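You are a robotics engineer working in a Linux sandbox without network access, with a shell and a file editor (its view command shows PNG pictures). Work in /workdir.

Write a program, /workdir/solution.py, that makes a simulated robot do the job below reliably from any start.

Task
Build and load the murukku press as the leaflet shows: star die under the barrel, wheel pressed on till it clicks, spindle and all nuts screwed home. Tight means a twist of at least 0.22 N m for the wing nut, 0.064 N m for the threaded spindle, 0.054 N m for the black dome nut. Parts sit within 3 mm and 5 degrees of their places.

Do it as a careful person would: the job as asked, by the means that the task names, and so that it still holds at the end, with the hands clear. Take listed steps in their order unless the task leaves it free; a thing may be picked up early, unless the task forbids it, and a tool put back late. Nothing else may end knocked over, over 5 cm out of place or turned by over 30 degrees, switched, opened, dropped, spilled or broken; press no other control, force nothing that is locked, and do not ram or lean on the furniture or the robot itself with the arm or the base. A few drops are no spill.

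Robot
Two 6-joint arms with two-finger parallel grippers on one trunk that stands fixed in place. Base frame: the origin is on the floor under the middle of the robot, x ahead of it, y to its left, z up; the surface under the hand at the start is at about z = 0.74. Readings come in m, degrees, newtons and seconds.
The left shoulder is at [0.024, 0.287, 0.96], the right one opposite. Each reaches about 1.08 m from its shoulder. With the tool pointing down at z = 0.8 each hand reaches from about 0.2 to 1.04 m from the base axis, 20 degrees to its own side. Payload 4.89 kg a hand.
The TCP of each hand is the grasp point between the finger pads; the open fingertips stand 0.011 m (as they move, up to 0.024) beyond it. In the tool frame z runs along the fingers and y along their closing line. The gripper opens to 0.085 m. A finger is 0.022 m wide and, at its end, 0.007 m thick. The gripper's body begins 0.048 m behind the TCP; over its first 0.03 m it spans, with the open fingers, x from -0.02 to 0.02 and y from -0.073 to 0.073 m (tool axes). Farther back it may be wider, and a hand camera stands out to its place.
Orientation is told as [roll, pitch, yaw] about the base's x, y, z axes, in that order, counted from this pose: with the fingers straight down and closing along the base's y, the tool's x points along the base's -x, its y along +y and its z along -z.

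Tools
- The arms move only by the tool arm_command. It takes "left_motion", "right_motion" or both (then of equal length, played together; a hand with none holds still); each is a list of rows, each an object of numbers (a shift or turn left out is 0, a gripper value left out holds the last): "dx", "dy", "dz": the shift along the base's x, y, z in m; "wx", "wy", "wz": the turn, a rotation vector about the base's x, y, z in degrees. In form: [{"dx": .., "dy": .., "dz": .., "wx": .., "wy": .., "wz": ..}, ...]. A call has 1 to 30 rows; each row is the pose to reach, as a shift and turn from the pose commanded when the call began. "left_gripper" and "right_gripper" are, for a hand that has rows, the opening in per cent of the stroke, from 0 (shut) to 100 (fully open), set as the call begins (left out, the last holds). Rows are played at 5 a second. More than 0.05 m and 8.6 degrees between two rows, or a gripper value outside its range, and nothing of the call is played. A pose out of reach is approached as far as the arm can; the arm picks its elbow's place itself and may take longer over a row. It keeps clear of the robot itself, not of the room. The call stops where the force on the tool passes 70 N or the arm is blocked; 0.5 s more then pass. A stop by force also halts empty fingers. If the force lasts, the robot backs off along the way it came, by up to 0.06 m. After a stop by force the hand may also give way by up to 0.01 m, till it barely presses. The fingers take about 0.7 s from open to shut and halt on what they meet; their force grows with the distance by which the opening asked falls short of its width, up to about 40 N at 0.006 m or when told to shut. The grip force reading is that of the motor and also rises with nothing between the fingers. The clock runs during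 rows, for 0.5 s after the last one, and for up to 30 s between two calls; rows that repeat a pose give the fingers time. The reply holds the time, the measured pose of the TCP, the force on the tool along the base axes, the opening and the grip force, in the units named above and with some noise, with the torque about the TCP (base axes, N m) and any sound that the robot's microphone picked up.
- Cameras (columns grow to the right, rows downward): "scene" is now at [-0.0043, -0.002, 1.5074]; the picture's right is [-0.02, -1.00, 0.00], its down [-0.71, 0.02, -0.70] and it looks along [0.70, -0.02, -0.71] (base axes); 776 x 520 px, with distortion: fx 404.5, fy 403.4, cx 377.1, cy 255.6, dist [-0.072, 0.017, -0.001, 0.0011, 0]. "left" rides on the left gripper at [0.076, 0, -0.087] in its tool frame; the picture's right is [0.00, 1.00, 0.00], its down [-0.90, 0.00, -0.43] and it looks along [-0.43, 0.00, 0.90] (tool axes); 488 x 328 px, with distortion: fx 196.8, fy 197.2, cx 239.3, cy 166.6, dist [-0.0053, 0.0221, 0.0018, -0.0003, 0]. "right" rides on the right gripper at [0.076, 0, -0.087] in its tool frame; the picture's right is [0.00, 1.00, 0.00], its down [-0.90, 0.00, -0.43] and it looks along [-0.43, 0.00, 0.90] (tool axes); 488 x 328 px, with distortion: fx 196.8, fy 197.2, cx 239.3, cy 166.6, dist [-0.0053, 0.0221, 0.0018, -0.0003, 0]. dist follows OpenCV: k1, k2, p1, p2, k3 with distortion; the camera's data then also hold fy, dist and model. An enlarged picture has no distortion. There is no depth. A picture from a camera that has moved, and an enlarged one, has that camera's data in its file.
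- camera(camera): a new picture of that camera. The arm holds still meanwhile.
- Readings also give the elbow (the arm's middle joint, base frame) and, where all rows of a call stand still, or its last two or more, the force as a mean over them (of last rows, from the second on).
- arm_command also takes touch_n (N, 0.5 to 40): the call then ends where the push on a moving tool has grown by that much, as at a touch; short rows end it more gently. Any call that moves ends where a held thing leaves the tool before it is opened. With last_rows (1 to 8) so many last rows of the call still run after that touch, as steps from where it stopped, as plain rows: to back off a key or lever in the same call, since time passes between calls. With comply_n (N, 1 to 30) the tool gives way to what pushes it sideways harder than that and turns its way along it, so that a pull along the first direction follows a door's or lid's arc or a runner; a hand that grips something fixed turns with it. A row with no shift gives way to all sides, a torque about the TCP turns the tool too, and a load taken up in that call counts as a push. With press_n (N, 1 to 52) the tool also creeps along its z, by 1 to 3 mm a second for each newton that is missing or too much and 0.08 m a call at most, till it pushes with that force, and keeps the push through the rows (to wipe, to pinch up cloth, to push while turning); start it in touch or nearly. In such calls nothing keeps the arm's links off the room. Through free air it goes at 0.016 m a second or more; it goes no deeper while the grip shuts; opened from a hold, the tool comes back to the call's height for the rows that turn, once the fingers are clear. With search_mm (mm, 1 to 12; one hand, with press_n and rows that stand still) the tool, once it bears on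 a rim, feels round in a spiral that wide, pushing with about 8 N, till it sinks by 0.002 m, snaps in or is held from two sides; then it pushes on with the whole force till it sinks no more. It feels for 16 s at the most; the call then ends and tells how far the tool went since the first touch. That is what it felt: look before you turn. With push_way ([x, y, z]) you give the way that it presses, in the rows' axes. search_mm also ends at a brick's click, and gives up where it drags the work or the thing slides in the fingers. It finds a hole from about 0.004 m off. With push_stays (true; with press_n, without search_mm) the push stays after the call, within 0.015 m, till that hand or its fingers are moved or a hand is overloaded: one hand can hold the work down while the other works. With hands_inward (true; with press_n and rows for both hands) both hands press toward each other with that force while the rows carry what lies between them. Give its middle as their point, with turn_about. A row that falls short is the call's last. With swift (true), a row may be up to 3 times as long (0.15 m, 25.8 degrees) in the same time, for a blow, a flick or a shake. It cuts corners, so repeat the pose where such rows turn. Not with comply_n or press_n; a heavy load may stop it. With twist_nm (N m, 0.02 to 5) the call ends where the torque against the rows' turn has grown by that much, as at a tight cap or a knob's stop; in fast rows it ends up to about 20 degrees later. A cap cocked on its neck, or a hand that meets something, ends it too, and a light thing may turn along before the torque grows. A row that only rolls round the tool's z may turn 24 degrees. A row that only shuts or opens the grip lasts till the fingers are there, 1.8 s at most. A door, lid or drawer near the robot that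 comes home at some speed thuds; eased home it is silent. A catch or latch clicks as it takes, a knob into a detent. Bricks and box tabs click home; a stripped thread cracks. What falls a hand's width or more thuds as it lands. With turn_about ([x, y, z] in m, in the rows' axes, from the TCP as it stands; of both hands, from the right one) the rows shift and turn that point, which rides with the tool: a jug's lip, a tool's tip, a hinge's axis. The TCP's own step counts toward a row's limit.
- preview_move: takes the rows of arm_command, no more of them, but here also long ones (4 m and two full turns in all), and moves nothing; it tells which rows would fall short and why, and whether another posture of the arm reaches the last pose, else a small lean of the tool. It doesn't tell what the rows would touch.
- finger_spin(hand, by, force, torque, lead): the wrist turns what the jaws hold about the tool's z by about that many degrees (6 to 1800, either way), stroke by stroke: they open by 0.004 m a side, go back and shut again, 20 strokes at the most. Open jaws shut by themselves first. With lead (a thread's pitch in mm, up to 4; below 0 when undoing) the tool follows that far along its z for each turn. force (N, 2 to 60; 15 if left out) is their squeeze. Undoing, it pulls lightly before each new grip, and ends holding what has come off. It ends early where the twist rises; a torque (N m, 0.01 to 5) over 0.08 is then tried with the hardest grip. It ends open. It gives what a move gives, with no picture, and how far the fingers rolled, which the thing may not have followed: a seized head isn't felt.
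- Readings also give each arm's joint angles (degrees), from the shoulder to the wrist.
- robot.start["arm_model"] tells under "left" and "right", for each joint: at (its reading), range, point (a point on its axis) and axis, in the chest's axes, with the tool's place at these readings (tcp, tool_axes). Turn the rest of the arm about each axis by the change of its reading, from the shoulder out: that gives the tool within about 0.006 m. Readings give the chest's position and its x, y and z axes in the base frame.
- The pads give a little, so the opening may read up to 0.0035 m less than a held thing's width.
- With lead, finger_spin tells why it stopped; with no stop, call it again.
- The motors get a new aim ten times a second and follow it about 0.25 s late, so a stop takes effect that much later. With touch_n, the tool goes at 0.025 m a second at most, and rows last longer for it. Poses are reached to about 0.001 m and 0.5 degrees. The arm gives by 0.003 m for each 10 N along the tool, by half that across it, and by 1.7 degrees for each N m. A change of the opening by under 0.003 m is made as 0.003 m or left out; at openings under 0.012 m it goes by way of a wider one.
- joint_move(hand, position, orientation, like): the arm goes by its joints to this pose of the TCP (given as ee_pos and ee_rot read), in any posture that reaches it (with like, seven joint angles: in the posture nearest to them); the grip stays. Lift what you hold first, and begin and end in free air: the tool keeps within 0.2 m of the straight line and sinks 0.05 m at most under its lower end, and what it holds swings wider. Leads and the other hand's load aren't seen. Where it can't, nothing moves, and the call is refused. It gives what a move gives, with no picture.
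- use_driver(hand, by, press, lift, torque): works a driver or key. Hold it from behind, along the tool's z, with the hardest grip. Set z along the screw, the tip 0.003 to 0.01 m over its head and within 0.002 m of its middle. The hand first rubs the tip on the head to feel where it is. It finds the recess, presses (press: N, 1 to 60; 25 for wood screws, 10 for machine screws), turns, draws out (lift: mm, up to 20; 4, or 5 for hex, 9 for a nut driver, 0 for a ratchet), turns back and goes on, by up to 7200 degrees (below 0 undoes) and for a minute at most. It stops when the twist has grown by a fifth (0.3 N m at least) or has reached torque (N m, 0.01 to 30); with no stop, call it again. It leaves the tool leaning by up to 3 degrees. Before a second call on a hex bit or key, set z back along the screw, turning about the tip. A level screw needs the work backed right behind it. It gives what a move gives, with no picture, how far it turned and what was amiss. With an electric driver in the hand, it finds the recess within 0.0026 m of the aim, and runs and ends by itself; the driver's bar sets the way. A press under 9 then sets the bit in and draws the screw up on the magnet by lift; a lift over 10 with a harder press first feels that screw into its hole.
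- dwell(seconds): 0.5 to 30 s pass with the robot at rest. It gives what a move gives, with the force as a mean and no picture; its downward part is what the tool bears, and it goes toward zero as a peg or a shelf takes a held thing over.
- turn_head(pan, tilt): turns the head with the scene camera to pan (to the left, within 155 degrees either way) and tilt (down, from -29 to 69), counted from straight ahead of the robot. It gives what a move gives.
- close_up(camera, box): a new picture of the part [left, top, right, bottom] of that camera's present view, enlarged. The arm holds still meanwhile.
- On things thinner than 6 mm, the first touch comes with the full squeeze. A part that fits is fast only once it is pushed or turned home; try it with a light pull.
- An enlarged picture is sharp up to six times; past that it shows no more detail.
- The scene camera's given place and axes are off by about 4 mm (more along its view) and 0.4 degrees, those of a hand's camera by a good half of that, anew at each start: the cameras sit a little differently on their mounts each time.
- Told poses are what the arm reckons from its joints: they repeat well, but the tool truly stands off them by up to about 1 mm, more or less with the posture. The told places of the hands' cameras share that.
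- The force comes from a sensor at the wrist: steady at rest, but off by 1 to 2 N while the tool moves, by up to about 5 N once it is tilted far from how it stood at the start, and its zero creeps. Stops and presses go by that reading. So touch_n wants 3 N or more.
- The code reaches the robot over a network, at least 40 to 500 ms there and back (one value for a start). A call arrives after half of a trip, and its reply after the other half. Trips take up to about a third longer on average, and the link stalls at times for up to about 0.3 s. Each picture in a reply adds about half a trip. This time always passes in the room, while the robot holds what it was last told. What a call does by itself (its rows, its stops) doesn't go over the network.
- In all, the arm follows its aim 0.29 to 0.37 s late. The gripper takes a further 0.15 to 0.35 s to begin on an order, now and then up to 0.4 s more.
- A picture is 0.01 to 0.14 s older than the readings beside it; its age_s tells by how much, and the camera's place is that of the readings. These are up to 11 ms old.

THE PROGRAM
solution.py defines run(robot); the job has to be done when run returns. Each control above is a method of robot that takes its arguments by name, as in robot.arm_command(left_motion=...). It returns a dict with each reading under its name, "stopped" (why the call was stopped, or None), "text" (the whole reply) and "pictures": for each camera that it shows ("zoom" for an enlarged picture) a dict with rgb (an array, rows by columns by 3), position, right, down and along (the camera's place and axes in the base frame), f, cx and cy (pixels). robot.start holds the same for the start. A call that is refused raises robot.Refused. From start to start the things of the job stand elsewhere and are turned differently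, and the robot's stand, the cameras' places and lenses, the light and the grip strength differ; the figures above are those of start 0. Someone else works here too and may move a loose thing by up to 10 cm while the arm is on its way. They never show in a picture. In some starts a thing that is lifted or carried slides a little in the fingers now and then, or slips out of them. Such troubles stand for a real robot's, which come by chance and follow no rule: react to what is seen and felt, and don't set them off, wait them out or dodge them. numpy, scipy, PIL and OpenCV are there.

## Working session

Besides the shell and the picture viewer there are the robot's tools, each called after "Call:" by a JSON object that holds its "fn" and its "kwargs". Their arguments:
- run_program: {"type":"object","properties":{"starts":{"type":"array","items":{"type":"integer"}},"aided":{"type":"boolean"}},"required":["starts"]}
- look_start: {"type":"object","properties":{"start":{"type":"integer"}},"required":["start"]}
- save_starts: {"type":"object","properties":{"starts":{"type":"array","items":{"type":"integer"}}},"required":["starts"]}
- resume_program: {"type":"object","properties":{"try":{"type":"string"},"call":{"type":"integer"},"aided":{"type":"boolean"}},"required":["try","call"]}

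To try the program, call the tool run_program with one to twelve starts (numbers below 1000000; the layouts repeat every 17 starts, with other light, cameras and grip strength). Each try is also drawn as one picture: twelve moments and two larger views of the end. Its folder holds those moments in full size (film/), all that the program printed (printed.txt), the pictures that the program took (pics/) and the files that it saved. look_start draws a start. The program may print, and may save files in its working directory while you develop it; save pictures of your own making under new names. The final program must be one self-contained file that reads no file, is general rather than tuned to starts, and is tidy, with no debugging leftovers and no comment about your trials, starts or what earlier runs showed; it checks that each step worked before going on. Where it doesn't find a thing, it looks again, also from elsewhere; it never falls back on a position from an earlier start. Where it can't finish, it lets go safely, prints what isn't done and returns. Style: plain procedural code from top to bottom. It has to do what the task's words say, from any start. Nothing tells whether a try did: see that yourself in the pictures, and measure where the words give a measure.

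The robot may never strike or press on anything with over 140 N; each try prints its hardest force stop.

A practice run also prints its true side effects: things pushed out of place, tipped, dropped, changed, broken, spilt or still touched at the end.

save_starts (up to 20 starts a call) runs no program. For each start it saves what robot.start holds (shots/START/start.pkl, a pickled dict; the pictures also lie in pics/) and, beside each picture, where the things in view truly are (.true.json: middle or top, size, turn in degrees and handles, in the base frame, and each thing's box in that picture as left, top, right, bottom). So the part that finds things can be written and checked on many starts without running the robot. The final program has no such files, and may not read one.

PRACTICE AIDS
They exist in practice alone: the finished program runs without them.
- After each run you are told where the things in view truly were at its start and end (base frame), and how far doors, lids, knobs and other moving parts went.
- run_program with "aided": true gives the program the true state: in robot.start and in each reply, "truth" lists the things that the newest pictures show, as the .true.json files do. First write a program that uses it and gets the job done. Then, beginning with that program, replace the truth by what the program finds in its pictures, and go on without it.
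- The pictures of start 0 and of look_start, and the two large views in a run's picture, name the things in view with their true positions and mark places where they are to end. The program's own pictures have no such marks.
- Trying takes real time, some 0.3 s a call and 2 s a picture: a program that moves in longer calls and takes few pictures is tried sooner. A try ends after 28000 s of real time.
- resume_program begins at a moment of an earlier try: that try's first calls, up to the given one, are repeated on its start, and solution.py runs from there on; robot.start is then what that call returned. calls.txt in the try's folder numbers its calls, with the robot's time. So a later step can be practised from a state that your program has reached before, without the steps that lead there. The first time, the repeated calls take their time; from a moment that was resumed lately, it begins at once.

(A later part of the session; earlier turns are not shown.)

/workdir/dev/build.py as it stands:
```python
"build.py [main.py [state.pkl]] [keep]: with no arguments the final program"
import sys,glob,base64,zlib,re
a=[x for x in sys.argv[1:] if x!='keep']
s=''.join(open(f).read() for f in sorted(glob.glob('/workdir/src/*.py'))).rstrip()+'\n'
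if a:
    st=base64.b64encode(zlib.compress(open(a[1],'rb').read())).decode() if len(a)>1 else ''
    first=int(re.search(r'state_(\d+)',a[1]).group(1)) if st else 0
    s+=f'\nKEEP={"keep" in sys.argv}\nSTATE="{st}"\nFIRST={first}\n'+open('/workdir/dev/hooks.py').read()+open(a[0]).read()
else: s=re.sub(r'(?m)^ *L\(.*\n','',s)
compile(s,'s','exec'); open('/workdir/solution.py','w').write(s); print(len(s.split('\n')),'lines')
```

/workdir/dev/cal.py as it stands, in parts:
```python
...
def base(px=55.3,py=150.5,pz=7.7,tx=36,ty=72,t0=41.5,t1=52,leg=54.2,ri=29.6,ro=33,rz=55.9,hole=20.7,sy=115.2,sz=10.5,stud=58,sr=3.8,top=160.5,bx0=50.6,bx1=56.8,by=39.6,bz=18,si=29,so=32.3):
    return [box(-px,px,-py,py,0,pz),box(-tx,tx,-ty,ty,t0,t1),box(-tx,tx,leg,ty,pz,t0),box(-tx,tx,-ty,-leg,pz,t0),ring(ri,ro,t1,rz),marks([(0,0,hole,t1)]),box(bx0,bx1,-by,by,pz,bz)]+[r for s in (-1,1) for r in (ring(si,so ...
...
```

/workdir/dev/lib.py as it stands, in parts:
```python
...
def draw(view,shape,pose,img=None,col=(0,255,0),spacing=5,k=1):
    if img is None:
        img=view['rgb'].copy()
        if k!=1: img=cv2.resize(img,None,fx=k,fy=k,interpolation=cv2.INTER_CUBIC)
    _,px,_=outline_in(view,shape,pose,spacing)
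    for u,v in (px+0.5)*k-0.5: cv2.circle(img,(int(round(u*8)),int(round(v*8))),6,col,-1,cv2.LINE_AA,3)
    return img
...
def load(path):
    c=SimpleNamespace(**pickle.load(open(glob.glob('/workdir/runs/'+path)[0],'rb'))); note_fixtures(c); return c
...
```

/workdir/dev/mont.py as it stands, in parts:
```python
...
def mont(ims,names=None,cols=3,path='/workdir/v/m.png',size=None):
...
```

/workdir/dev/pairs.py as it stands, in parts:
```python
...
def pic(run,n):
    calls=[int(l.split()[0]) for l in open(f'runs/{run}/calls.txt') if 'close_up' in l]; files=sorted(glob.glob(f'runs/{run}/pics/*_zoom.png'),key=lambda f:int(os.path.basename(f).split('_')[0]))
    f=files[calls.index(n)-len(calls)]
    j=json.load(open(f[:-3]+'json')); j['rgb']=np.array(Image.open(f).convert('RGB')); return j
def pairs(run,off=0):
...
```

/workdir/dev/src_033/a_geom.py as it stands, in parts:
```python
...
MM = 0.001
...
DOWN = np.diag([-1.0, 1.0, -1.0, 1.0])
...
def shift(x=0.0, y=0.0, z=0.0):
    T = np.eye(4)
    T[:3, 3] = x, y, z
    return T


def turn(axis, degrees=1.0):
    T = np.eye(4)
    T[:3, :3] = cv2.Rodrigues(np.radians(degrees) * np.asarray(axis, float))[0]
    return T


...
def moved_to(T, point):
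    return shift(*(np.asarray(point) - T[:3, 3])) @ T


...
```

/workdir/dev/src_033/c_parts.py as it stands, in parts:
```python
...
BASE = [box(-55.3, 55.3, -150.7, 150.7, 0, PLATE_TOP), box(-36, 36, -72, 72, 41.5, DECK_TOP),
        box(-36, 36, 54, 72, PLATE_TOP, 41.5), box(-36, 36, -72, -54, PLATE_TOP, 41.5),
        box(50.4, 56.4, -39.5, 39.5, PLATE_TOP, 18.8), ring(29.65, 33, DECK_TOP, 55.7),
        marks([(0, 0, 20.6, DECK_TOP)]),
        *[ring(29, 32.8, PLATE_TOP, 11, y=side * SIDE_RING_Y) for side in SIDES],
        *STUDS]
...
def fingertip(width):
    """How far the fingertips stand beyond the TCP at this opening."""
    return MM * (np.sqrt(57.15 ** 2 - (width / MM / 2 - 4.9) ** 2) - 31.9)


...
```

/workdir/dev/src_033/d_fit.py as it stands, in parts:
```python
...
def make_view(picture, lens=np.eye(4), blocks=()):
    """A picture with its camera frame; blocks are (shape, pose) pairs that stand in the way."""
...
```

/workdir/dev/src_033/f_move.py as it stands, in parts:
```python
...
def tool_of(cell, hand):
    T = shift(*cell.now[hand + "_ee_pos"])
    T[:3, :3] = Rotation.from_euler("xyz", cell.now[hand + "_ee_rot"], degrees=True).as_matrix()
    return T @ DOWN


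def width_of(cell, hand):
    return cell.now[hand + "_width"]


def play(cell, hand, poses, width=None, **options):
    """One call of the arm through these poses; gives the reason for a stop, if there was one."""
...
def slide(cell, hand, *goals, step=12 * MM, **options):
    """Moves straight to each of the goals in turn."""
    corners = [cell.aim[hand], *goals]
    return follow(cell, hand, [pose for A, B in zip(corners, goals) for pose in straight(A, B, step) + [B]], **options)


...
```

```bash
cd /workdir; python3 - <<'EOF'
import json,glob,collections
S=collections.defaultdict(lambda: collections.defaultdict(list))
for f in sorted(glob.glob('shots/*/pics/*scene*.true.json')):
    s=int(f.split('/')[1]); T=json.load(open(f))
    for t in (T['things'] if isinstance(T,dict) else T):
        S[t['name']][tuple(sorted(t.get('size',[])))].append(s)
for n in S:
    print(n,{k:len(set(v)) for k,v in S[n].items()})
for s in (0,17):
    T=json.load(open(f'shots/{s}/pics/000_scene.true.json')); print([t for t in (T['things'] if isinstance(T,dict) else T) if t['name']=='catch pan'])
EOF
W=200 dev/lg 033_start17 | head -20;  W=200 dev/lg 033_start21 | grep -n -i "dough" | head; grep -h "locate inspect catch pan\|locate pick catch pan" runs/033_start{19,20,21,23,27}/log.txt | cut -c1-140;  grep -h -A2 "locate pick catch pan" runs/0{29,33}*/log.txt | grep gripper | sed 's/.* w /w /' | tr '\n' ' '
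```

```text
catch pan {(0.03, 0.104, 0.108): 37}
brass star die {(0.012, 0.056, 0.056): 37}
spare steel die {(0.012, 0.056, 0.056): 37}
brass barrel {(0.049, 0.049, 0.062): 37}
dough log {(0.036, 0.039, 0.039): 37}
piston {(0.036, 0.042, 0.042): 37}
green bridge bar {(0.022, 0.03, 0.146): 37}
pillar sleeve {(0.015, 0.016, 0.084): 37}
thick washer {(0.002, 0.019, 0.02): 37}
wing nut {(0.016, 0.02, 0.037): 37}
threaded spindle {(0.026, 0.026, 0.098): 37}
red hand wheel {(0.018, 0.076, 0.078): 37}
[{'name': 'catch pan', 'centre': [0.639, 0.227, 0.767], 'size': [0.104, 0.108, 0.03], 'yaw': 93.0, 'tilt': 0, 'foot_top_z': [0.752, 0.782], 'box': [249, 262, 296, 304]}]
[{'name': 'catch pan', 'centre': [0.639, 0.227, 0.767], 'size': [0.104, 0.108, 0.03], 'yaw': 93.0, 'tilt': 0, 'foot_top_z': [0.752, 0.782], 'box': [296, 245, 335, 279]}]
[2|0s] locate calibrate - [ 538.1 162.7 1083.8] tilt 179.9 dir -104 yaw -180 share 0.97 moved 10.5mm 0.1deg 0.1s
[5|5s] locate calibrate - [ 527. -278.9 1101.7] tilt 179.9 dir 159 yaw -180 share 0.94 moved 3.2mm 0.1deg 0.1s
[8|9s] locate find_base - [522.5 18.7 751.9] tilt 0.0 dir 36 yaw -0 share 0.29 moved 39.7mm 0.0deg 0.6s
[8|9s] locate find_base - [834.7 -7.2 752.2] tilt 0.0 dir -178 yaw 0 share 0.63 moved 11.3mm 0.0deg 0.7s
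[10|9s] locate find_base - [172. 260.8 -9.5] tilt 31.7 dir 1 yaw 1 share 0.76 moved 511.5mm 16.0deg 0.5s
[23|32s] locate get_ready - [-13.2 10.6 -8.5] tilt 0.0 dir -161 yaw 0 share 0.23 moved 18.9mm 0.0deg 0.7s
[40|70s] locate get_ready - [-3.3 -3.1 -5.2] tilt 0.1 dir -46 yaw 0 share 0.25 moved 6.9mm 0.1deg 1.6s
[40|70s] seen sleeve [ 57. -212.7 -0.2] tilt 0.1 dir 63 yaw 0
[40|70s] seen washer [ -23.9 -264. 9.8] tilt 0.0 dir -168 yaw -0
[40|70s] seen bridge [-47.5 294.1 25.6] tilt 176.9 dir -72 yaw -1
[40|70s] seen catch pan [-181.8 227.5 3.5] tilt 3.4 dir -52 yaw -179
[40|70s] seen spindle [152.2 336.6 -9.7] tilt 75.4 dir 102 yaw -166
[40|70s] seen sleeve [159.3 163.5 -1.6] tilt 89.6 dir -90 yaw -0
[40|70s] seen wheel [-220.7 -181.8 18.5] tilt 171.0 dir -166 yaw -100
[40|70s] seen steel die [-115.5 103. 3.3] tilt 4.1 dir 168 yaw -0
[40|70s] seen steel die [ -23.5 -432.5 1.7] tilt 22.4 dir -88 yaw 0
[40|70s] seen star die [ -9.9 425.4 11.4] tilt 161.1 dir -93 yaw -1
[40|70s] seen barrel [-36.3 423.5 3.1] tilt 0.2 dir -136 yaw -0
[40|70s] seen piston [ 89.4 125.1 24.4] tilt 137.9 dir 42 yaw 117
[40|70s] seen dough [-213.7 370.1 -3.4] tilt 2.4 dir -29 yaw -0
21:[40|62s] seen dough [-129.2 47.1 0.6] tilt 1.4 dir -140 yaw -0
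31:[48|120s] locate inspect dough [-129. 47.6 0.4] tilt 0.3 dir -121 yaw -0 share 0.91 moved 1.0mm 0.3deg 2.0s
32:[48|120s] locate inspect dough [-129.1 47.6 0.5] tilt 0.1 dir -53 yaw -0 share 0.90 moved 0.2mm 0.0deg 0.1s
33:[48|120s] setdown plan dough right 0.00 [-129.1 47.5 42.7] tilt 179.9 dir 127 yaw -150 -> [-200. 225. 42.4] tilt 180.0 dir -120 yaw -150 part [-200. 225. 0.] tilt 0.0 dir 60 yaw -0
34:[51|134s] locate pick dough [-129.1 47.9 0.4] tilt 0.1 dir -67 yaw -0 share 0.90 moved 0.3mm 0.0deg 0.1s
145:[180|423s] ===== dough
146:[184|429s] locate inspect dough [-199.7 224.3 1. ] tilt 0.1 dir -109 yaw -0 share 0.93 moved 0.8mm 0.1deg 3.0s
147:[184|429s] locate inspect dough [-199.7 224.3 1. ] tilt 0.1 dir -53 yaw -0 share 0.92 moved 0.2mm 0.0deg 0.2s
149:[186|440s] locate pick dough [-199.6 224.3 0.9] tilt 0.1 dir -50 yaw -0 share 0.89 moved 0.1mm 0.0deg 0.1s
152:[188|446s] TROUBLE the fingers don't hold the dough 
[44|106s]  locate inspect catch pan [-179.4  292.    -1.2] tilt 0.9 dir 31 yaw 126 share 0.83 moved 8.4mm 0.8deg 2.6s
[46|111s]  locate pick catch pan [-178.8  293.    -1.1] tilt 0.9 dir 30 yaw 126 share 0.83 moved 1.1mm 0.0deg 0.3s
[44|107s]  locate inspect catch pan [-165.6  345.9   -1.9] tilt 1.6 dir -140 yaw -92 share 0.70 moved 4.2mm 1.4deg 5.2s
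[44|107s]  locate inspect catch pan [-166.6  346.4   -0.6] tilt 0.1 dir -147 yaw -92 share 0.69 moved 1.3mm 0.0deg 0.3s
[46|112s]  locate pick catch pan [-166.7  346.4   -0.3] tilt 0.2 dir -149 yaw -92 share 0.74 moved 0.1mm 0.0deg 0.3s
[44|100s]  locate inspect catch pan [-131.5  428.3   -0.8] tilt 1.1 dir -2 yaw 7 share 0.72 moved 4.3mm 1.0deg 3.0s
[64|160s]  locate inspect catch pan [-131.1  427.7   -2.2] tilt 1.1 dir 46 yaw 8 share 0.77 moved 3.3mm 1.1deg 2.7s
[66|168s]  locate pick catch pan [-131.6  427.3   -0.9] tilt 1.1 dir 29 yaw 8 share 0.76 moved 0.9mm 0.0deg 0.1s
[44|103s]  locate inspect catch pan [-143.5  388.8   -1.8] tilt 0.5 dir -154 yaw -157 share 0.77 moved 7.3mm 0.6deg 4.1s
[46|111s]  locate pick catch pan [-144.   388.9   -1.8] tilt 0.6 dir -125 yaw -157 share 0.78 moved 0.7mm 0.0deg 0.2s
[44|92s]  locate inspect catch pan [-159.8  380.9   -1.3] tilt 0.4 dir 154 yaw 44 share 0.77 moved 2.7mm 0.2deg 4.2s
[46|98s]  locate pick catch pan [-159.7  381.    -1.5] tilt 0.4 dir 148 yaw 43 share 0.81 moved 0.1mm 0.0deg 0.3s
w 8.0 29.2  w 8.2 33.0  w 8.1 43.6  w 8.1 44.0  w 8.2 37.9  w 10.7 32.9  w 10.5 32.7  w 10.5 33.4  w 10.5 32.8  w 10.5 32.6  w 10.5 32.5  w 10.5 32.5  w 8.2 36.1  w 8.1 33.1  w 8.0 31.6  w 8.1 45.0  w 8.1 34.6  
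```

```bash
cd /workdir; ls runs/033_start17/fit_00[0-4]*| head -8; python3 - <<'EOF'
exec(open('/workdir/dev/pairs.py').read().split("def pairs")[0])
v=make_view(pic('033_start17',8))
im=draw(v,BASE,shift(0.8347,-0.0072,0.7522),k=2,col=(255,0,0)); im=draw(v,BASE,shift(0.805,0,0.752),im,k=2,col=(255,255,0))
cv2.imwrite('v/m.png',im[200:800,300:1300,::-1])
EOF
grep -h "locate find_base\|locate get_ready" runs/0{18,2[0-9],3[0-3]}*/log.txt | grep -v "tilt 3[0-9]" | awk '{$1="";print}' | cut -c1-110 | sed 's/tilt.*share/share/'
```

```text
runs/033_start17/fit_0002_001_calibrate_-.jpg
runs/033_start17/fit_0005_002_calibrate_-.jpg
runs/033_start17/fit_0008_003_find_base_-.jpg
runs/033_start17/fit_0008_004_find_base_-.jpg
runs/033_start17/fit_0010_005_find_base_-.jpg
runs/033_start17/fit_0023_006_get_ready_-.jpg
runs/033_start17/fit_0040_007_get_ready_-.jpg
runs/033_start17/fit_0044_008_inspect_catchpan.jpg
 locate find_base - [762.2 3.7 752.2] share 0.74 moved 11.7mm 0.0deg 0.5s
 locate get_ready - [-7.2 -3.6 -0.8] share 0.68 moved 8.1mm 0.0deg 0.4s
 locate get_ready - [-0. -0.1 0.7] share 0.67 moved 0.7mm 0.1deg 0.3s
 locate find_base - [513.5 39.5 752. ] share 0.26 moved 25.4mm 0.0deg 0.5s
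 locate find_base - [819.5 55.8 752.2] share 0.69 moved 13.0mm 0.0deg 0.5s
 locate get_ready - [-13.9 -5.6 -2. ] share 0.65 moved 15.2mm 0.0deg 0.9s
 locate get_ready - [-0.1 0. 1.5] share 0.66 moved 1.5mm 0.0deg 0.3s
 locate find_base - [547.6 -44.1 752.1] share 0.30 moved 39.6mm 0.0deg 0.5s
 locate find_base - [852.2 -3.9 751.9] share 0.76 moved 12.6mm 0.0deg 0.5s
 locate get_ready - [1.3 3.5 2.5] share 0.58 moved 4.5mm 0.0deg 0.4s
 locate get_ready - [ 1.4 0. -1.4] share 0.52 moved 2.0mm 0.0deg 0.3s
 locate find_base - [703.5 53.9 752.3] share 0.75 moved 11.8mm 0.0deg 1.5s
 locate find_base - [199. 148.4 -17.2] share 0.80 moved 398.5mm 11.0deg 1.5s
 locate get_ready - [ 4.6 -3. -6.9] share 0.53 moved 8.9mm 0.0deg 0.4s
 locate get_ready - [-0.5 0.6 2.6] share 0.42 moved 2.7mm 0.1deg 0.6s
 locate find_base - [514.1 -26.2 752. ] share 0.28 moved 38.7mm 0.0deg 0.4s
 locate find_base - [821. 10.5 752.2] share 0.73 moved 12.7mm 0.0deg 0.4s
 locate get_ready - [-13.9 -10.7 -4.8] share 0.63 moved 18.2mm 0.1deg 0.8s
 locate get_ready - [-1.3 0.3 2.7] share 0.59 moved 3.0mm 0.1deg 0.8s
 locate find_base - [505.3 61. 751.9] share 0.31 moved 39.8mm 0.0deg 0.4s
 locate find_base - [805.6 52.2 752. ] share 0.75 moved 12.5mm 0.0deg 0.4s
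 locate get_ready - [-1.3 -2. -0.5] share 0.70 moved 2.4mm 0.0deg 0.4s
 locate get_ready - [ 0.8 0.2 -0.3] share 0.69 moved 0.9mm 0.1deg 1.1s
 locate find_base - [ 747.8 -105.7 752.1] share 0.75 moved 10.8mm 0.0deg 0.4s
 locate get_ready - [ 9.9 6.7 -3. ] share 0.66 moved 12.3mm 0.0deg 0.4s
 locate get_ready - [-1.6 -0.1 2.2] share 0.56 moved 2.7mm 0.1deg 0.6s
 locate find_base - [699.9 104.9 752.1] share 0.70 moved 10.8mm 0.0deg 0.4s
 locate find_base - [216.7 193.9 -20.4] share 0.70 moved 444.3mm 19.6deg 0.3s
 locate get_ready - [ 6.9 -4.6 -0.8] share 0.63 moved 8.3mm 0.0deg 0.7s
 locate get_ready - [-1.2 -0.2 1.5] share 0.58 moved 1.9mm 0.0deg 0.3s
 locate find_base - [553.6 2.3 752.1] share 0.27 moved 24.1mm 0.0deg 1.6s
 locate find_base - [868.5 5.3 752.1] share 0.76 moved 12.1mm 0.0deg 1.7s
 locate find_base - [216.3 228.8 -13.3] share 0.91 moved 479.1mm 19.7deg 1.2s
 locate get_ready - [-13.7 -5. -1.9] share 0.69 moved 14.7mm 0.0deg 1.2s
 locate get_ready - [-0. 0.1 0.6] share 0.60 moved 0.7mm 0.1deg 0.6s
 locate find_base - [545.4 -11.3 752. ] share 0.28 moved 39.7mm 0.0deg 1.5s
 locate find_base - [854.9 -55.4 751.9] share 0.75 moved 14.1mm 0.0deg 2.0s
 locate get_ready - [-0. 5.4 -0.2] share 0.71 moved 5.4mm 0.0deg 0.8s
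 locate get_ready - [ 0.6 0.1 -0.2] share 0.63 moved 0.6mm 0.0deg 0.8s
 locate find_base - [695.9 41.4 751.9] share 0.69 moved 10.6mm 0.0deg 1.9s
 locate get_ready - [ 8.9 8.7 -1.1] share 0.69 moved 12.5mm 0.0deg 0.8s
 locate get_ready - [ 0. -0.1 0.9] share 0.67 moved 0.9mm 0.1deg 0.6s
 locate find_base - [504.3 32. 751.9] share 0.31 moved 34.7mm 0.0deg 1.3s
 locate find_base - [804.4 6.7 752.1] share 0.73 moved 12.9mm 0.0deg 1.0s
 locate get_ready - [ 0.7 -6.8 -0.4] share 0.71 moved 6.8mm 0.0deg 0.5s
 locate get_ready - [ 0.4 0. -0.1] share 0.63 moved 0.4mm 0.1deg 0.7s
 locate find_base - [513.6 42.1 752. ] share 0.26 moved 26.0mm 0.0deg 0.9s
 locate find_base - [819.6 55.8 752.2] share 0.69 moved 13.0mm 0.0deg 1.1s
 locate get_ready - [-13.3 -4.8 -3.7] share 0.60 moved 14.6mm 0.0deg 0.5s
 locate get_ready - [-1. -0.6 2.8] share 0.59 moved 3.0mm 0.1deg 1.8s
 locate find_base - [547.6 -43.8 752.1] share 0.30 moved 39.4mm 0.0deg 1.1s
 locate find_base - [852.3 -3.9 751.9] share 0.76 moved 12.6mm 0.0deg 1.2s
 locate get_ready - [1.1 3.5 2.7] share 0.59 moved 4.6mm 0.0deg 0.5s
 locate get_ready - [ 2.3 -0.3 -2. ] share 0.50 moved 3.0mm 0.1deg 0.6s
 locate find_base - [544.6 53.9 752. ] share 0.32 moved 31.6mm 0.0deg 0.8s
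 locate find_base - [854.8 48.3 752. ] share 0.71 moved 11.8mm 0.0deg 0.8s
 locate get_ready - [-0.8 1.9 1.6] share 0.70 moved 2.6mm 0.0deg 0.6s
 locate get_ready - [ 1.3 -0. -1.8] share 0.63 moved 2.2mm 0.0deg 1.5s
 locate find_base - [507.1 45.1 752. ] share 0.27 moved 26.2mm 0.0deg 0.9s
 locate find_base - [809.9 60.9 752.1] share 0.74 moved 13.3mm 0.0deg 0.7s
 locate get_ready - [ -4.5 -11.4 -4.3] share 0.56 moved 12.9mm 0.1deg 0.6s
 locate get_ready - [-0.7 0.5 3.5] share 0.55 moved 3.6mm 0.0deg 0.7s
 locate find_base - [708.2 53. 752.2] share 0.73 moved 11.3mm 0.0deg 0.7s
 locate get_ready - [-3.1 -4.2 -2.2] share 0.59 moved 5.7mm 0.0deg 0.6s
 locate get_ready - [-0.9 0.9 2. ] share 0.58 moved 2.3mm 0.1deg 1.7s
 locate find_base - [704.7 46.3 752.2] share 0.72 moved 11.8mm 0.0deg 0.7s
 locate get_ready - [-1.2 3.1 -0.3] share 0.56 moved 3.3mm 0.0deg 0.6s
 locate get_ready - [ 1.4 0.4 -0.5] share 0.54 moved 1.6mm 0.0deg 0.6s
 locate find_base - [551.2 57.1 752.1] share 0.26 moved 33.8mm 0.0deg 1.2s
 locate find_base - [868. 47.9 752.2] share 0.69 moved 12.3mm 0.0deg 0.7s
 locate get_ready - [-11.8 2.6 -2.1] share 0.65 moved 12.3mm 0.0deg 0.6s
 locate get_ready - [-0.9 -0.1 1.9] share 0.57 moved 2.1mm 0.0deg 1.7s
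 locate find_base - [510.1 62.4 752. ] share 0.28 moved 37.4mm 0.0deg 1.1s
 locate find_base - [814.4 52.7 752.1] share 0.67 moved 12.8mm 0.0deg 0.7s
 locate get_ready - [-8.6 -3.6 0.1] share 0.72 moved 9.3mm 0.0deg 0.6s
 locate get_ready - [-0.5 0.1 -0.5] share 0.61 moved 0.7mm 0.1deg 1.7s
 locate find_base - [707.2 46.1 752.1] share 0.78 moved 10.9mm 0.0deg 0.7s
 locate find_base - [233. 218.8 -18.2] share 0.72 moved 470.0mm 13.0deg 0.9s
 locate get_ready - [-0.8 3.9 -0.9] share 0.68 moved 4.1mm 0.0deg 0.6s
 locate get_ready - [-0.6 0.1 0.9] share 0.63 moved 1.1mm 0.0deg 0.8s
 locate find_base - [717.3 53.9 752.4] share 0.70 moved 11.6mm 0.0deg 0.8s
 locate get_ready - [-13.1 -4.1 -2.5] share 0.64 moved 13.9mm 0.0deg 0.6s
 locate get_ready - [ 0.5 -0.1 1.8] share 0.58 moved 1.8mm 0.1deg 0.8s
 locate find_base - [754.1 -49. 752. ] share 0.78 moved 10.5mm 0.0deg 0.7s
 locate get_ready - [-2.9 -0.5 2.3] share 0.69 moved 3.7mm 0.1deg 0.6s
 locate get_ready - [ 2.2 1. -2.4] share 0.54 moved 3.4mm 0.2deg 0.5s
 locate find_base - [547.4 0.6 752.1] share 0.26 moved 26.7mm 0.0deg 0.6s
 locate find_base - [853.1 0.1 751.9] share 0.77 moved 11.8mm 0.0deg 0.7s
 locate get_ready - [ 2.6 0.5 -2.3] share 0.58 moved 3.5mm 0.0deg 0.6s
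 locate get_ready - [-0.1 0.1 2.3] share 0.53 moved 2.3mm 0.1deg 1.2s
 locate find_base - [545.2 -11.2 752. ] share 0.28 moved 39.6mm 0.0deg 0.6s
 locate find_base - [853.7 -55.4 752. ] share 0.77 moved 12.8mm 0.0deg 0.6s
 locate get_ready - [ 0.8 5.1 -0.6] share 0.71 moved 5.2mm 0.0deg 0.6s
 locate get_ready - [0.8 0.6 0.5] share 0.56 moved 1.1mm 0.0deg 0.5s
 locate find_base - [710.8 103. 752.3] share 0.69 moved 10.3mm 0.0deg 0.8s
 locate get_ready - [-5.6 -2.3 -1.3] share 0.71 moved 6.2mm 0.1deg 0.6s
 locate get_ready - [-0.1 -0.3 0.9] share 0.64 moved 1.0mm 0.1deg 0.8s
 locate find_base - [703. 53. 751.8] share 0.71 moved 13.2mm 0.0deg 0.8s
 locate find_base - [227.1 195. -14.7] share 0.51 moved 445.9mm 13.3deg 0.8s
 locate get_ready - [ 4.4 -2.4 -1. ] share 0.63 moved 5.1mm 0.0deg 0.6s
 locate get_ready - [-2.2 -0.2 2.7] share 0.58 moved 3.5mm 0.1deg 0.8s
 locate find_base - [505.2 62.7 751.9] share 0.32 moved 40.4mm 0.0deg 0.6s
 locate find_base - [805.2 52.5 752. ] share 0.77 moved 11.7mm 0.0deg 0.7s
 locate get_ready - [-0.8 -2.3 -0.5] share 0.74 moved 2.5mm 0.0deg 0.6s
 locate get_ready - [ 0.1 0.1 -0.2] share 0.62 moved 0.2mm 0.1deg 0.8s
 locate find_base - [703. 53. 751.7] share 0.71 moved 13.2mm 0.0deg 0.7s
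 locate find_base - [227. 195. -14.6] share 0.50 moved 445.9mm 13.3deg 0.5s
 locate get_ready - [ 4.5 -2.4 -1. ] share 0.62 moved 5.2mm 0.0deg 0.6s
 locate get_ready - [-1.9 -0.2 1.7] share 0.59 moved 2.5mm 0.0deg 0.7s
 locate find_base - [522.5 18.7 751.9] share 0.29 moved 39.7mm 0.0deg 0.6s
 locate find_base - [834.7 -7.2 752.2] share 0.63 moved 11.3mm 0.0deg 0.7s
 locate get_ready - [-13.2 10.6 -8.5] share 0.23 moved 18.9mm 0.0deg 0.7s
 locate get_ready - [-3.3 -3.1 -5.2] share 0.25 moved 6.9mm 0.1deg 1.6s
 locate find_base - [760.4 -50.2 752.3] share 0.74 moved 10.4mm 0.0deg 0.6s
 locate get_ready - [-4.8 0.1 -2.7] share 0.72 moved 5.5mm 0.0deg 2.0s
 locate get_ready - [-0.8 -0. 2.7] share 0.65 moved 2.8mm 0.0deg 2.1s
 locate find_base - [763.6 -10.8 752.2] share 0.70 moved 12.5mm 0.0deg 0.7s
 locate get_ready - [-8.4 11.5 -3.2] share 0.60 moved 14.6mm 0.0deg 0.5s
 locate get_ready - [-0.5 -0.3 3. ] share 0.63 moved 3.1mm 0.1deg 1.9s
 locate find_base - [552.4 25.2 752.1] share 0.30 moved 35.0mm 0.0deg 0.7s
 locate find_base - [864.3 4.3 752.2] share 0.77 moved 9.0mm 0.0deg 0.7s
 locate get_ready - [-8.7 -4.6 -1.2] share 0.72 moved 10.0mm 0.1deg 0.6s
 locate get_ready - [-0.3 0.4 0.7] share 0.57 moved 0.9mm 0.1deg 0.8s
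 locate find_base - [542.3 -18. 752. ] share 0.30 moved 28.7mm 0.0deg 0.7s
 locate find_base - [853.5 -49. 752. ] share 0.71 moved 12.4mm 0.0deg 0.7s
 locate get_ready - [ 3. -0.4 -2. ] share 0.69 moved 3.7mm 0.0deg 2.2s
 locate get_ready - [-1.3 -0.1 2.9] share 0.58 moved 3.2mm 0.1deg 2.3s
 locate find_base - [709.4 103.9 752.2] share 0.76 moved 12.1mm 0.0deg 0.6s
 locate find_base - [177.5 206.8 -13.6] share 0.92 moved 457.3mm 17.7deg 0.6s
 locate get_ready - [-4.2 -3.6 -1.8] share 0.64 moved 5.8mm 0.0deg 0.5s
 locate get_ready - [-0.2 -0. 1.7] share 0.64 moved 1.7mm 0.1deg 0.8s
```

View /workdir/v/m.png

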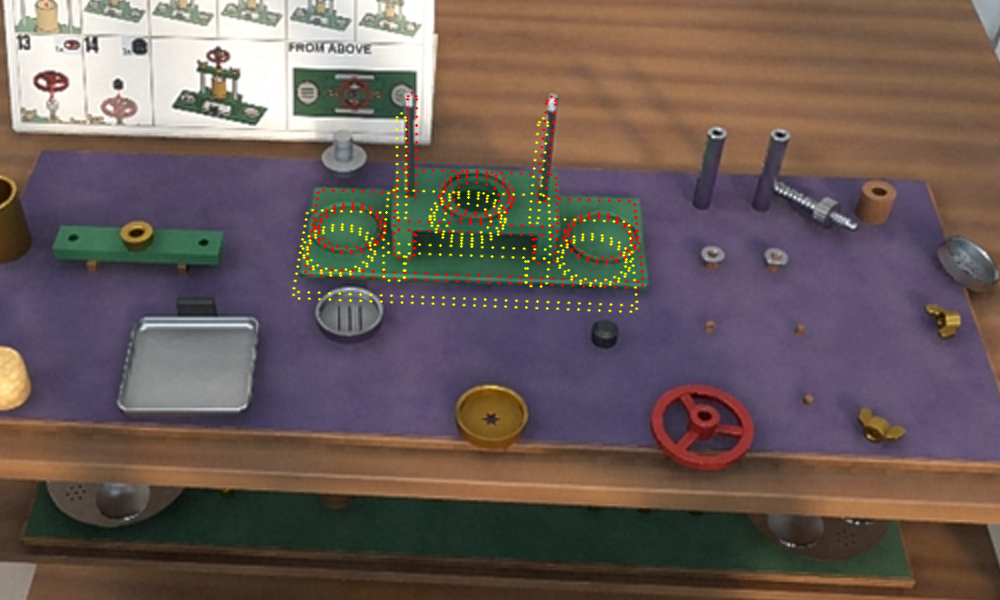

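```bash
cd /workdir; W=200 dev/lg 033_start21 | awk -F'[][|]' '$2>=48 && $2<=60' | grep -v locate; W=200 dev/lg 033_start27 '===== dough' | sed -n 4,14p; python3 - <<'EOF'
exec(open('/workdir/dev/pairs.py').read().split("def pairs")[0])
ims=[pic('033_start21',n)['rgb'] for n in (46,48,182,184,192,194)]
mont(ims,list(map(str,(46,48,182,184,192,194))),cols=2,size=(488,328))
EOF
```

```text
[48|120s] setdown plan dough right 0.00 [-129.1 47.5 42.7] tilt 179.9 dir 127 yaw -150 -> [-200. 225. 42.4] tilt 180.0 dir -120 yaw -150 part [-200. 225. 0.] tilt 0.0 dir 60 yaw -0
[52|134s] > arm r 12 {'touch_n': 5} [-128.7 47.9 42.4] [-0.2 -0.1 30. ] F [0.9 0.7 0.1] T [-0.09 0.13 0. ] w 52.0 0.0 
[53|137s] > arm r 1 {'gripper': 38.058} [-128.7 47.9 42.8] [-0.2 -0.1 30. ] F [0.5 0.9 1.3] T [-0.12 0.06 0.01] w 33.6 3.2 
[57|143s] > arm r 11 {'touch_n': 4} [-199.6 224.6 41.7] [-0.2 -0.1 30. ] F [ 0.2 -0.2 2.7] T [-0.03 0.09 0.02] w 33.6 3.4 
[58|146s] > arm r 1 {'gripper': 53.325} [-199.5 224.7 39.9] [-0.2 -0.1 30.5] F [0.3 0.1 0.5] T [-0.03 0.04 0. ] w 45.2 0.1 
[182|413s] plan left 0.37 [ 91.1 291.8 42.9] tilt 179.8 dir 8 yaw 165 -> [ 1.2 0.1 97.4] tilt 180.0 dir 72 yaw 165
[184|417s] locate pick dough [ 91.2 291.9 0.5] tilt 0.2 dir -173 yaw -0 share 0.73 moved 0.1mm 0.0deg 0.1s
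[185|417s] > arm l 12 {'touch_n': 5} [ 91.3 291.8 42.2] [ 0. 0.1 -15.2] F [0.1 0.6 0.4] T [-0.08 0.04 0. ] w 52.5 0.1 
[186|421s] > arm l 1 {'gripper': 38.058} [ 91.4 291.9 42.9] [ 0. -0.1 -15.2] F [-0.6 0.4 1.3] T [-0.15 0.02 0.01] w 31.6 5.9 
[190|428s] slid 0.0 0.88 0.88
[190|428s] base off [ 0.29 -0.21 -0.02]
[192|431s] > arm l 6 {'touch_n': 4} [ 1.9 -0.1 152.6] [ 0. 0.4 -15.1] F [ 0. 0.3 -0.2] T [-0.05 0.03 0.02] w 31.6 5.8 
[193|433s] > arm l 4 {'touch_n': 8} [ 2. -0.4 142.9] [ 0. 0.4 -15.1] F [ 0.1 0.6 -0.2] T [-0.08 0.05 0. ] w 31.6 5.4 
[194|434s] > arm l 1 {'gripper': 53.325} [ 2. -0.4 142.9] [ 0. 0.4 -15.1] F [0. 0.6 0.3] T [-0.09 0.03 0. ] w 45.2 0.1 
[199|440s] locate seated dough [ 1.7 -0.1 53.2] tilt 0.5 dir -154 yaw 0 share 0.87 moved 1.9mm 0.5deg 0.3s
[199|440s] seated? dough share 0.87 colour 0.00 brass 0.10 [ 0.36 -0.19 -1.79] 0.3
```

View /workdir/v/m.png

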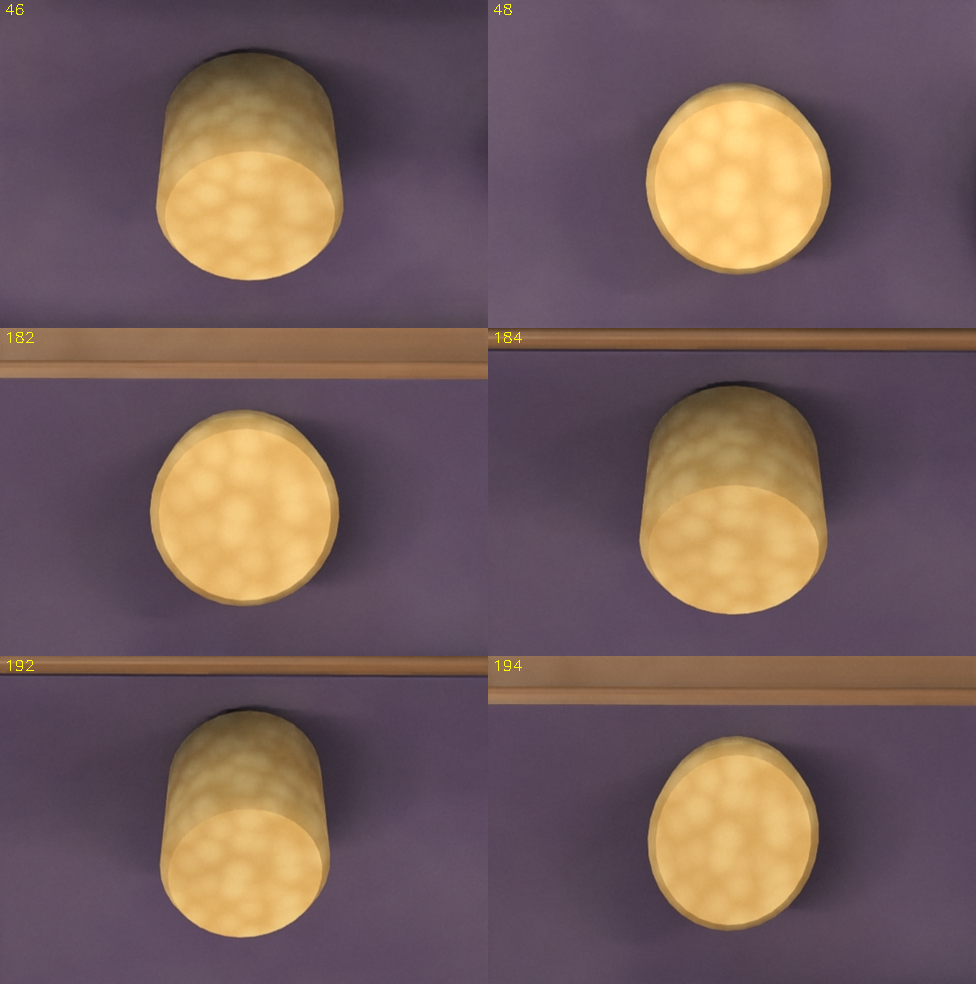

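```bash
cd /workdir; ls runs/033_start21/state*; cat > dev/m4.py <<'EOF'
def dev_main(cell):
    h='left'; cell.aim[h]=tool_of(cell,h); here=cell.aim[h]
    def go(w,rows=1):
        play(cell,h,[cell.aim[h]]*rows,w*MM); return f"{width_of(cell,h)/MM:.1f}/{cell.now[h+'_grasp_force']}"+('!' if cell.now['stopped'] else '')
    for seq in [(53,42,38.5,35)]*8+[(53,40,34.5)]*8+[(53,34.5)]*8+[(53,42,38.5,35,32)]*3+[(53,32.5)]*12:
        print(seq,*[go(w) for w in seq])
    go(53)
    slide(cell,h,shift(z=0.06)@here)
    for seq in [(53,32.5)]*12: print('air',seq,*[go(w) for w in seq])
EOF
python3 dev/build.py dev/m4.py runs/033_start21/state_0180*
```

```text
runs/033_start21/state_0040_ready.pkl
runs/033_start21/state_0084_catchpan.pkl
runs/033_start21/state_0119_steeldie.pkl
runs/033_start21/state_0140_steeldie.pkl
runs/033_start21/state_0160_stardie.pkl
runs/033_start21/state_0180_barrel.pkl
2063 lines
```

Call:
{"fn": "resume_program", "kwargs": {"try": "033_start21", "call": 187}}

```text
start 21: the program ran to its end; ended at 649 s after 137 calls; force stops 0; side effects: murukku dough broken; picture: runs/035_start21/film.png
truly, at the start (base frame, m): catch pan middle [0.719, 0.428, 0.767], turned -81.0 degrees; brass star die middle [0.922, 0.29, 0.758], turned 3.0 degrees; spare steel die middle [0.729, 0.138, 0.758], turned 18.0 degrees; spare steel die middle [0.655, -0.194, 0.758], turned -131.0 degrees; brass barrel middle [0.864, 0.419, 0.783], turned 50.0 degrees; dough log middle [0.726, 0.047, 0.77], turned -68.0 degrees; piston middle [0.984, 0.005, 0.764], turned -25.0 degrees; green bridge bar middle [0.815, 0.295, 0.773], turned -90.0 degrees; pillar sleeve middle [0.915, -0.21, 0.794], turned -90.0 degrees; thick washer middle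 [0.835, -0.21, 0.763], turned -90.0 degrees; pillar sleeve middle [0.915, -0.265, 0.794], turned -90.0 degrees; thick washer middle [0.835, -0.265, 0.763], turned -90.0 degrees; wing nut middle [0.665, 0.053, 0.76], turned -152.0 degrees; wing nut middle [0.677, -0.046, 0.76], turned 133.0 degrees; threaded spindle middle [0.743, -0.191, 0.765], turned 138.0 degrees; red hand wheel middle [0.757, -0.332, 0.761], turned 147.0 degrees
truly, at the end (base frame, m): catch pan middle [0.851, 0.001, 0.775], turned -89.0 degrees; brass star die middle [0.855, 0.0, 0.81], turned 2.0 degrees; spare steel die middle [0.855, 0.116, 0.766], turned 89.0 degrees; spare steel die middle [0.855, -0.116, 0.766], turned -98.0 degrees; brass barrel middle [0.855, 0.0, 0.838], turned 51.0 degrees; dough log middle [0.655, 0.223, 0.77], turned -71.0 degrees; green bridge bar middle [0.815, 0.295, 0.773], turned -90.0 degrees; pillar sleeve middle [0.915, -0.21, 0.794], turned -90.0 degrees; thick washer middle [0.835, -0.21, 0.763], turned -90.0 degrees; pillar sleeve middle [0.915, -0.265, 0.794], turned -90.0 degrees; thick washer middle [0.835, -0.265, 0.763], turned -90.0 degrees; wing nut middle [0.665, 0.053, 0.76], turned -152.0 degrees; wing nut middle [0.677, -0.046, 0.76], turned 133.0 degrees; threaded spindle middle [0.742, -0.192, 0.765], turned -136.0 degrees; red hand wheel middle [0.757, -0.332, 0.761], turned 147.0 degrees; black dome nut middle [0.919, -0.426, 0.76], turned 177.0 degrees
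(53, 42, 38.5, 35) 52.8/0.1 42.0/0.0 38.0/0.5 34.0/3.3
(53, 42, 38.5, 35) 52.8/0.0 42.0/0.1 38.4/1.0 35.2/0.4!
(53, 42, 38.5, 35) 52.8/0.1 42.0/0.0 38.0/0.0 34.8/0.1!
(53, 42, 38.5, 35) 52.8/0.1 42.0/0.1 38.0/0.1 35.2/0.8
(53, 42, 38.5, 35) 52.4/0.1 41.2/0.0 38.4/0.2 35.6/0.6
(53, 42, 38.5, 35) 52.4/0.0 41.6/0.1 38.4/0.0 34.8/0.8
(53, 42, 38.5, 35) 52.8/0.0 41.6/0.1 37.6/0.0 35.2/1.0
(53, 42, 38.5, 35) 52.0/0.1 41.2/0.1 38.0/0.0 35.6/1.2
(53, 40, 34.5) 52.4/0.0 39.2/0.0 34.8/0.1!
(53, 40, 34.5) 52.8/0.0 39.6/0.1 35.2/1.2
(53, 40, 34.5) 52.8/0.0 40.0/0.1 34.4/0.1
(53, 40, 34.5) 52.4/0.2 39.2/0.0 34.4/0.4
(53, 40, 34.5) 52.4/0.1 39.6/0.1 34.8/0.7
(53, 40, 34.5) 52.8/0.0 39.6/0.0 35.2/0.4
(53, 40, 34.5) 53.2/0.1 40.0/0.0 34.4/0.7
(53, 40, 34.5) 52.4/0.1 39.2/0.0 34.8/0.7
(53, 34.5) 52.4/0.0 34.8/0.7
(53, 34.5) 52.8/0.1 35.2/0.8
(53, 34.5) 52.8/0.1 34.4/1.0
(53, 34.5) 52.4/0.0 34.4/0.6
(53, 34.5) 52.4/0.1 34.8/1.5
(53, 34.5) 52.8/0.0 35.2/0.7
(53, 34.5) 52.8/0.0 34.4/0.9
(53, 34.5) 52.4/0.0 34.8/1.1
(53, 42, 38.5, 35, 32) 52.4/0.0 41.6/0.1 38.4/0.0 34.8/1.1 31.6/1.4
(53, 42, 38.5, 35, 32) 52.4/0.1 41.6/0.0 38.4/0.0 34.8/0.4 31.6/2.7
(53, 42, 38.5, 35, 32) 52.4/0.0 41.2/0.0 38.4/0.1 34.8/0.2 31.6/2.7
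(53, 32.5) 52.4/0.1 32.8/1.2
(53, 32.5) 52.8/0.1 32.4/2.6
(53, 32.5) 52.0/0.0 32.8/1.2
(53, 32.5) 52.4/0.1 32.0/2.0
(53, 32.5) 52.0/0.1 32.4/0.9
(53, 32.5) 52.4/0.1 32.0/1.6
(53, 32.5) 52.8/0.1 32.0/1.6
(53, 32.5) 52.0/0.0 32.4/1.4
(53, 32.5) 52.4/0.0 32.4/1.2
(53, 32.5) 52.0/0.1 32.8/1.4
(53, 32.5) 52.4/0.1 32.4/1.9
(53, 32.5) 52.0/0.0 32.8/1.8
air (53, 32.5) 52.4/0.1 32.4/0.0
air (53, 32.5) 52.4/0.1 32.4/0.0
air (53, 32.5) 52.4/0.0 32.4/0.0
air (53, 32.5) 52.4/0.1 32.4/0.0
air (53, 32.5) 52.4/0.1 32.4/0.1
air (53, 32.5) 52.4/0.0 32.4/0.1
air (53, 32.5) 52.4/0.1 32.4/0.1
air (53, 32.5) 52.4/0.1 32.4/0.0
air (53, 32.5) 52.4/0.1 32.4/0.1
air (53, 32.5) 52.4/0.0 32.4/0.0
air (53, 32.5) 52.4/0.0 32.4/0.0
air (53, 32.5) 52.4/0.2 32.4/0.1
```

```bash
cd /workdir; cat > dev/m4.py <<'EOF'
def dev_main(cell):
    h='left'; cell.aim[h]=tool_of(cell,h); here=cell.aim[h]
    d=[t for t in cell.things if t.name=='dough'][0]
    def go(w,rows=1):
        play(cell,h,[cell.aim[h]]*rows,w*MM); return f"{width_of(cell,h)/MM:.1f}/{cell.now[h+'_grasp_force']}/{cell.now[h+'_force'][2]}"+('!' if cell.now['stopped'] else '')
    tool=moved_to(turn(Z,-15)@DOWN,cell.base[:3,3]+cell.base[:3,:3]@(MM*np.array([-199.6,224.3,43])))
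    slide(cell,h,tool); out=[]
    for i in range(40):
        go(53); r=go(32.5); out.append(r)
        if '!' in r: break
    print(*out)
EOF
python3 dev/build.py dev/m4.py runs/033_start21/state_0180*
```

```text
2065 lines
```

Call:
{"fn": "resume_program", "kwargs": {"try": "033_start21", "call": 187}}

```text
start 21: the program ran to its end; ended at 565 s after 81 calls; force stops 0; side effects: murukku dough is still touched; picture: runs/036_start21/film.png
truly, at the start (base frame, m): catch pan middle [0.719, 0.428, 0.767], turned -81.0 degrees; brass star die middle [0.922, 0.29, 0.758], turned 3.0 degrees; spare steel die middle [0.729, 0.138, 0.758], turned 18.0 degrees; spare steel die middle [0.655, -0.194, 0.758], turned -131.0 degrees; brass barrel middle [0.864, 0.419, 0.783], turned 50.0 degrees; dough log middle [0.726, 0.047, 0.77], turned -68.0 degrees; piston middle [0.984, 0.005, 0.764], turned -25.0 degrees; green bridge bar middle [0.815, 0.295, 0.773], turned -90.0 degrees; pillar sleeve middle [0.915, -0.21, 0.794], turned -90.0 degrees; thick washer middle [0.835, -0.21, 0.763], turned -90.0 degrees; pillar sleeve middle [0.915, -0.265, 0.794], turned -90.0 degrees; thick washer middle [0.835, -0.265, 0.763], turned -90.0 degrees; wing nut middle [0.665, 0.053, 0.76], turned -152.0 degrees; wing nut middle [0.677, -0.046, 0.76], turned 133.0 degrees; threaded spindle middle [0.743, -0.191, 0.765], turned 138.0 degrees; red hand wheel middle [0.757, -0.332, 0.761], turned 147.0 degrees
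truly, at the end (base frame, m): catch pan middle [0.851, 0.001, 0.775], turned -89.0 degrees; brass star die middle [0.855, 0.0, 0.81], turned 2.0 degrees; spare steel die middle [0.855, 0.116, 0.766], turned 89.0 degrees; spare steel die middle [0.855, -0.116, 0.766], turned -98.0 degrees; brass barrel middle [0.855, 0.0, 0.838], turned 51.0 degrees; dough log middle [0.654, 0.225, 0.77], turned -71.0 degrees; green bridge bar middle [0.815, 0.295, 0.773], turned -90.0 degrees; pillar sleeve middle [0.915, -0.21, 0.794], turned -90.0 degrees; thick washer middle [0.835, -0.21, 0.763], turned -90.0 degrees; pillar sleeve middle [0.915, -0.265, 0.794], turned -90.0 degrees; thick washer middle [0.835, -0.265, 0.763], turned -90.0 degrees; wing nut middle [0.665, 0.053, 0.76], turned -152.0 degrees; wing nut middle [0.677, -0.046, 0.76], turned 133.0 degrees; threaded spindle middle [0.742, -0.192, 0.765], turned -136.0 degrees; red hand wheel middle [0.757, -0.332, 0.761], turned 147.0 degrees; black dome nut middle [0.919, -0.426, 0.76], turned 177.0 degrees
32.0/5.1/1.2 31.6/6.0/0.9 33.6/3.7/1.3 33.2/2.9/0.4 33.2/2.5/1.0 33.2/3.5/1.0 33.2/3.3/0.8 33.2/2.8/0.8 33.2/2.9/0.4 33.2/3.2/0.3 33.2/3.3/0.3 33.2/3.7/0.4 33.2/2.8/0.5 33.2/3.4/0.5 33.2/3.1/0.6 33.2/3.3/0.7 33.2/3.2/-0.1 33.2/3.4/0.2 33.2/2.8/1.3 33.2/3.1/-0.2 33.2/3.1/-0.3 33.2/2.9/-0.4 33.2/3.4/0.2 33.2/3.1/-0.1 33.2/3.5/-0.2 33.2/3.3/0.3 33.2/3.5/0.0 33.2/3.5/0.0 33.2/3.5/0.2 33.2/3.4/-0.3 33.2/3.4/-0.3 33.2/3.1/-0.7 33.2/2.8/-0.3 33.2/2.9/0.2 33.2/3.0/0.1 33.2/3.7/-0.6 33.2/3.3/0.3 33.2/3.7/0.0 33.2/3.2/0.7 33.2/2.7/0.8
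```

```bash
cd /workdir; cat > dev/m4.py <<'EOF'
def dev_main(cell):
    h='left'; cell.aim[h]=tool_of(cell,h); rng=np.random.default_rng(1)
    def go(w,rows=1):
        play(cell,h,[cell.aim[h]]*rows,w*MM); return f"{width_of(cell,h)/MM:.1f}/{cell.now[h+'_grasp_force']}"+('!' if cell.now['stopped'] else '')
    p=cell.base[:3,3]+cell.base[:3,:3]@(MM*np.array([-199.6,224.3,26])); U=rng.uniform
    for label,n,cfg in [('yaw',20,lambda:(U(-20,20),0,0,0)),('y',14,lambda:(U(-20,20),0,0,U(-1.5,1.5))),('aside',14,lambda:(U(-20,20),0,U(-4,4),0)),
                        ('tilt',30,lambda:(U(-20,20),U(-8,8),0,0)),('big',30,lambda:(U(-20,20),U(-25,10),0,0))]:
        out=[]
        for i in range(n):
            yaw,tilt,aside,y=cfg(); go(53)
            slide(cell,h,shift(*p)@turn(Z,yaw-15)@turn(Y,tilt)@DOWN@shift(aside*MM,y*MM,7*MM-fingertip(39*MM)))
            r=go(32.5); out.append(r)
            if '!' in r or cell.now[h+'_grasp_force']<1.3: break
        print(label,*out)
        if len(out)<n: print(yaw,tilt,aside,y); break
EOF
python3 dev/build.py dev/m4.py runs/033_start21/state_0180*
```

```text
2069 lines
```

Call:
{"fn": "resume_program", "kwargs": {"try": "033_start21", "call": 187}}

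```text
start 21: the program ran to its end; ended at 448 s after 3 calls; force stops 0; side effects: murukku dough broken; murukku dough is still touched; picture: runs/037_start21/film.png
truly, at the start (base frame, m): catch pan middle [0.719, 0.428, 0.767], turned -81.0 degrees; brass star die middle [0.922, 0.29, 0.758], turned 3.0 degrees; spare steel die middle [0.729, 0.138, 0.758], turned 18.0 degrees; spare steel die middle [0.655, -0.194, 0.758], turned -131.0 degrees; brass barrel middle [0.864, 0.419, 0.783], turned 50.0 degrees; dough log middle [0.726, 0.047, 0.77], turned -68.0 degrees; piston middle [0.984, 0.005, 0.764], turned -25.0 degrees; green bridge bar middle [0.815, 0.295, 0.773], turned -90.0 degrees; pillar sleeve middle [0.915, -0.21, 0.794], turned -90.0 degrees; thick washer middle [0.835, -0.21, 0.763], turned -90.0 degrees; pillar sleeve middle [0.915, -0.265, 0.794], turned -90.0 degrees; thick washer middle [0.835, -0.265, 0.763], turned -90.0 degrees; wing nut middle [0.665, 0.053, 0.76], turned -152.0 degrees; wing nut middle [0.677, -0.046, 0.76], turned 133.0 degrees; threaded spindle middle [0.743, -0.191, 0.765], turned 138.0 degrees; red hand wheel middle [0.757, -0.332, 0.761], turned 147.0 degrees
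truly, at the end (base frame, m): catch pan middle [0.851, 0.001, 0.775], turned -89.0 degrees; brass star die middle [0.855, 0.0, 0.81], turned 2.0 degrees; spare steel die middle [0.855, 0.116, 0.766], turned 89.0 degrees; spare steel die middle [0.855, -0.116, 0.766], turned -98.0 degrees; brass barrel middle [0.855, 0.0, 0.838], turned 51.0 degrees; dough log middle [0.655, 0.224, 0.77], turned -70.0 degrees; green bridge bar middle [0.815, 0.295, 0.773], turned -90.0 degrees; pillar sleeve middle [0.915, -0.21, 0.794], turned -90.0 degrees; thick washer middle [0.835, -0.21, 0.763], turned -90.0 degrees; pillar sleeve middle [0.915, -0.265, 0.794], turned -90.0 degrees; thick washer middle [0.835, -0.265, 0.763], turned -90.0 degrees; wing nut middle [0.665, 0.053, 0.76], turned -152.0 degrees; wing nut middle [0.677, -0.046, 0.76], turned 133.0 degrees; threaded spindle middle [0.742, -0.193, 0.765], turned -137.0 degrees; red hand wheel middle [0.757, -0.332, 0.761], turned 147.0 degrees; black dome nut middle [0.919, -0.426, 0.76], turned 177.0 degrees
yaw 33.2/0.3!
0.47286498801026866 0 0 0
```

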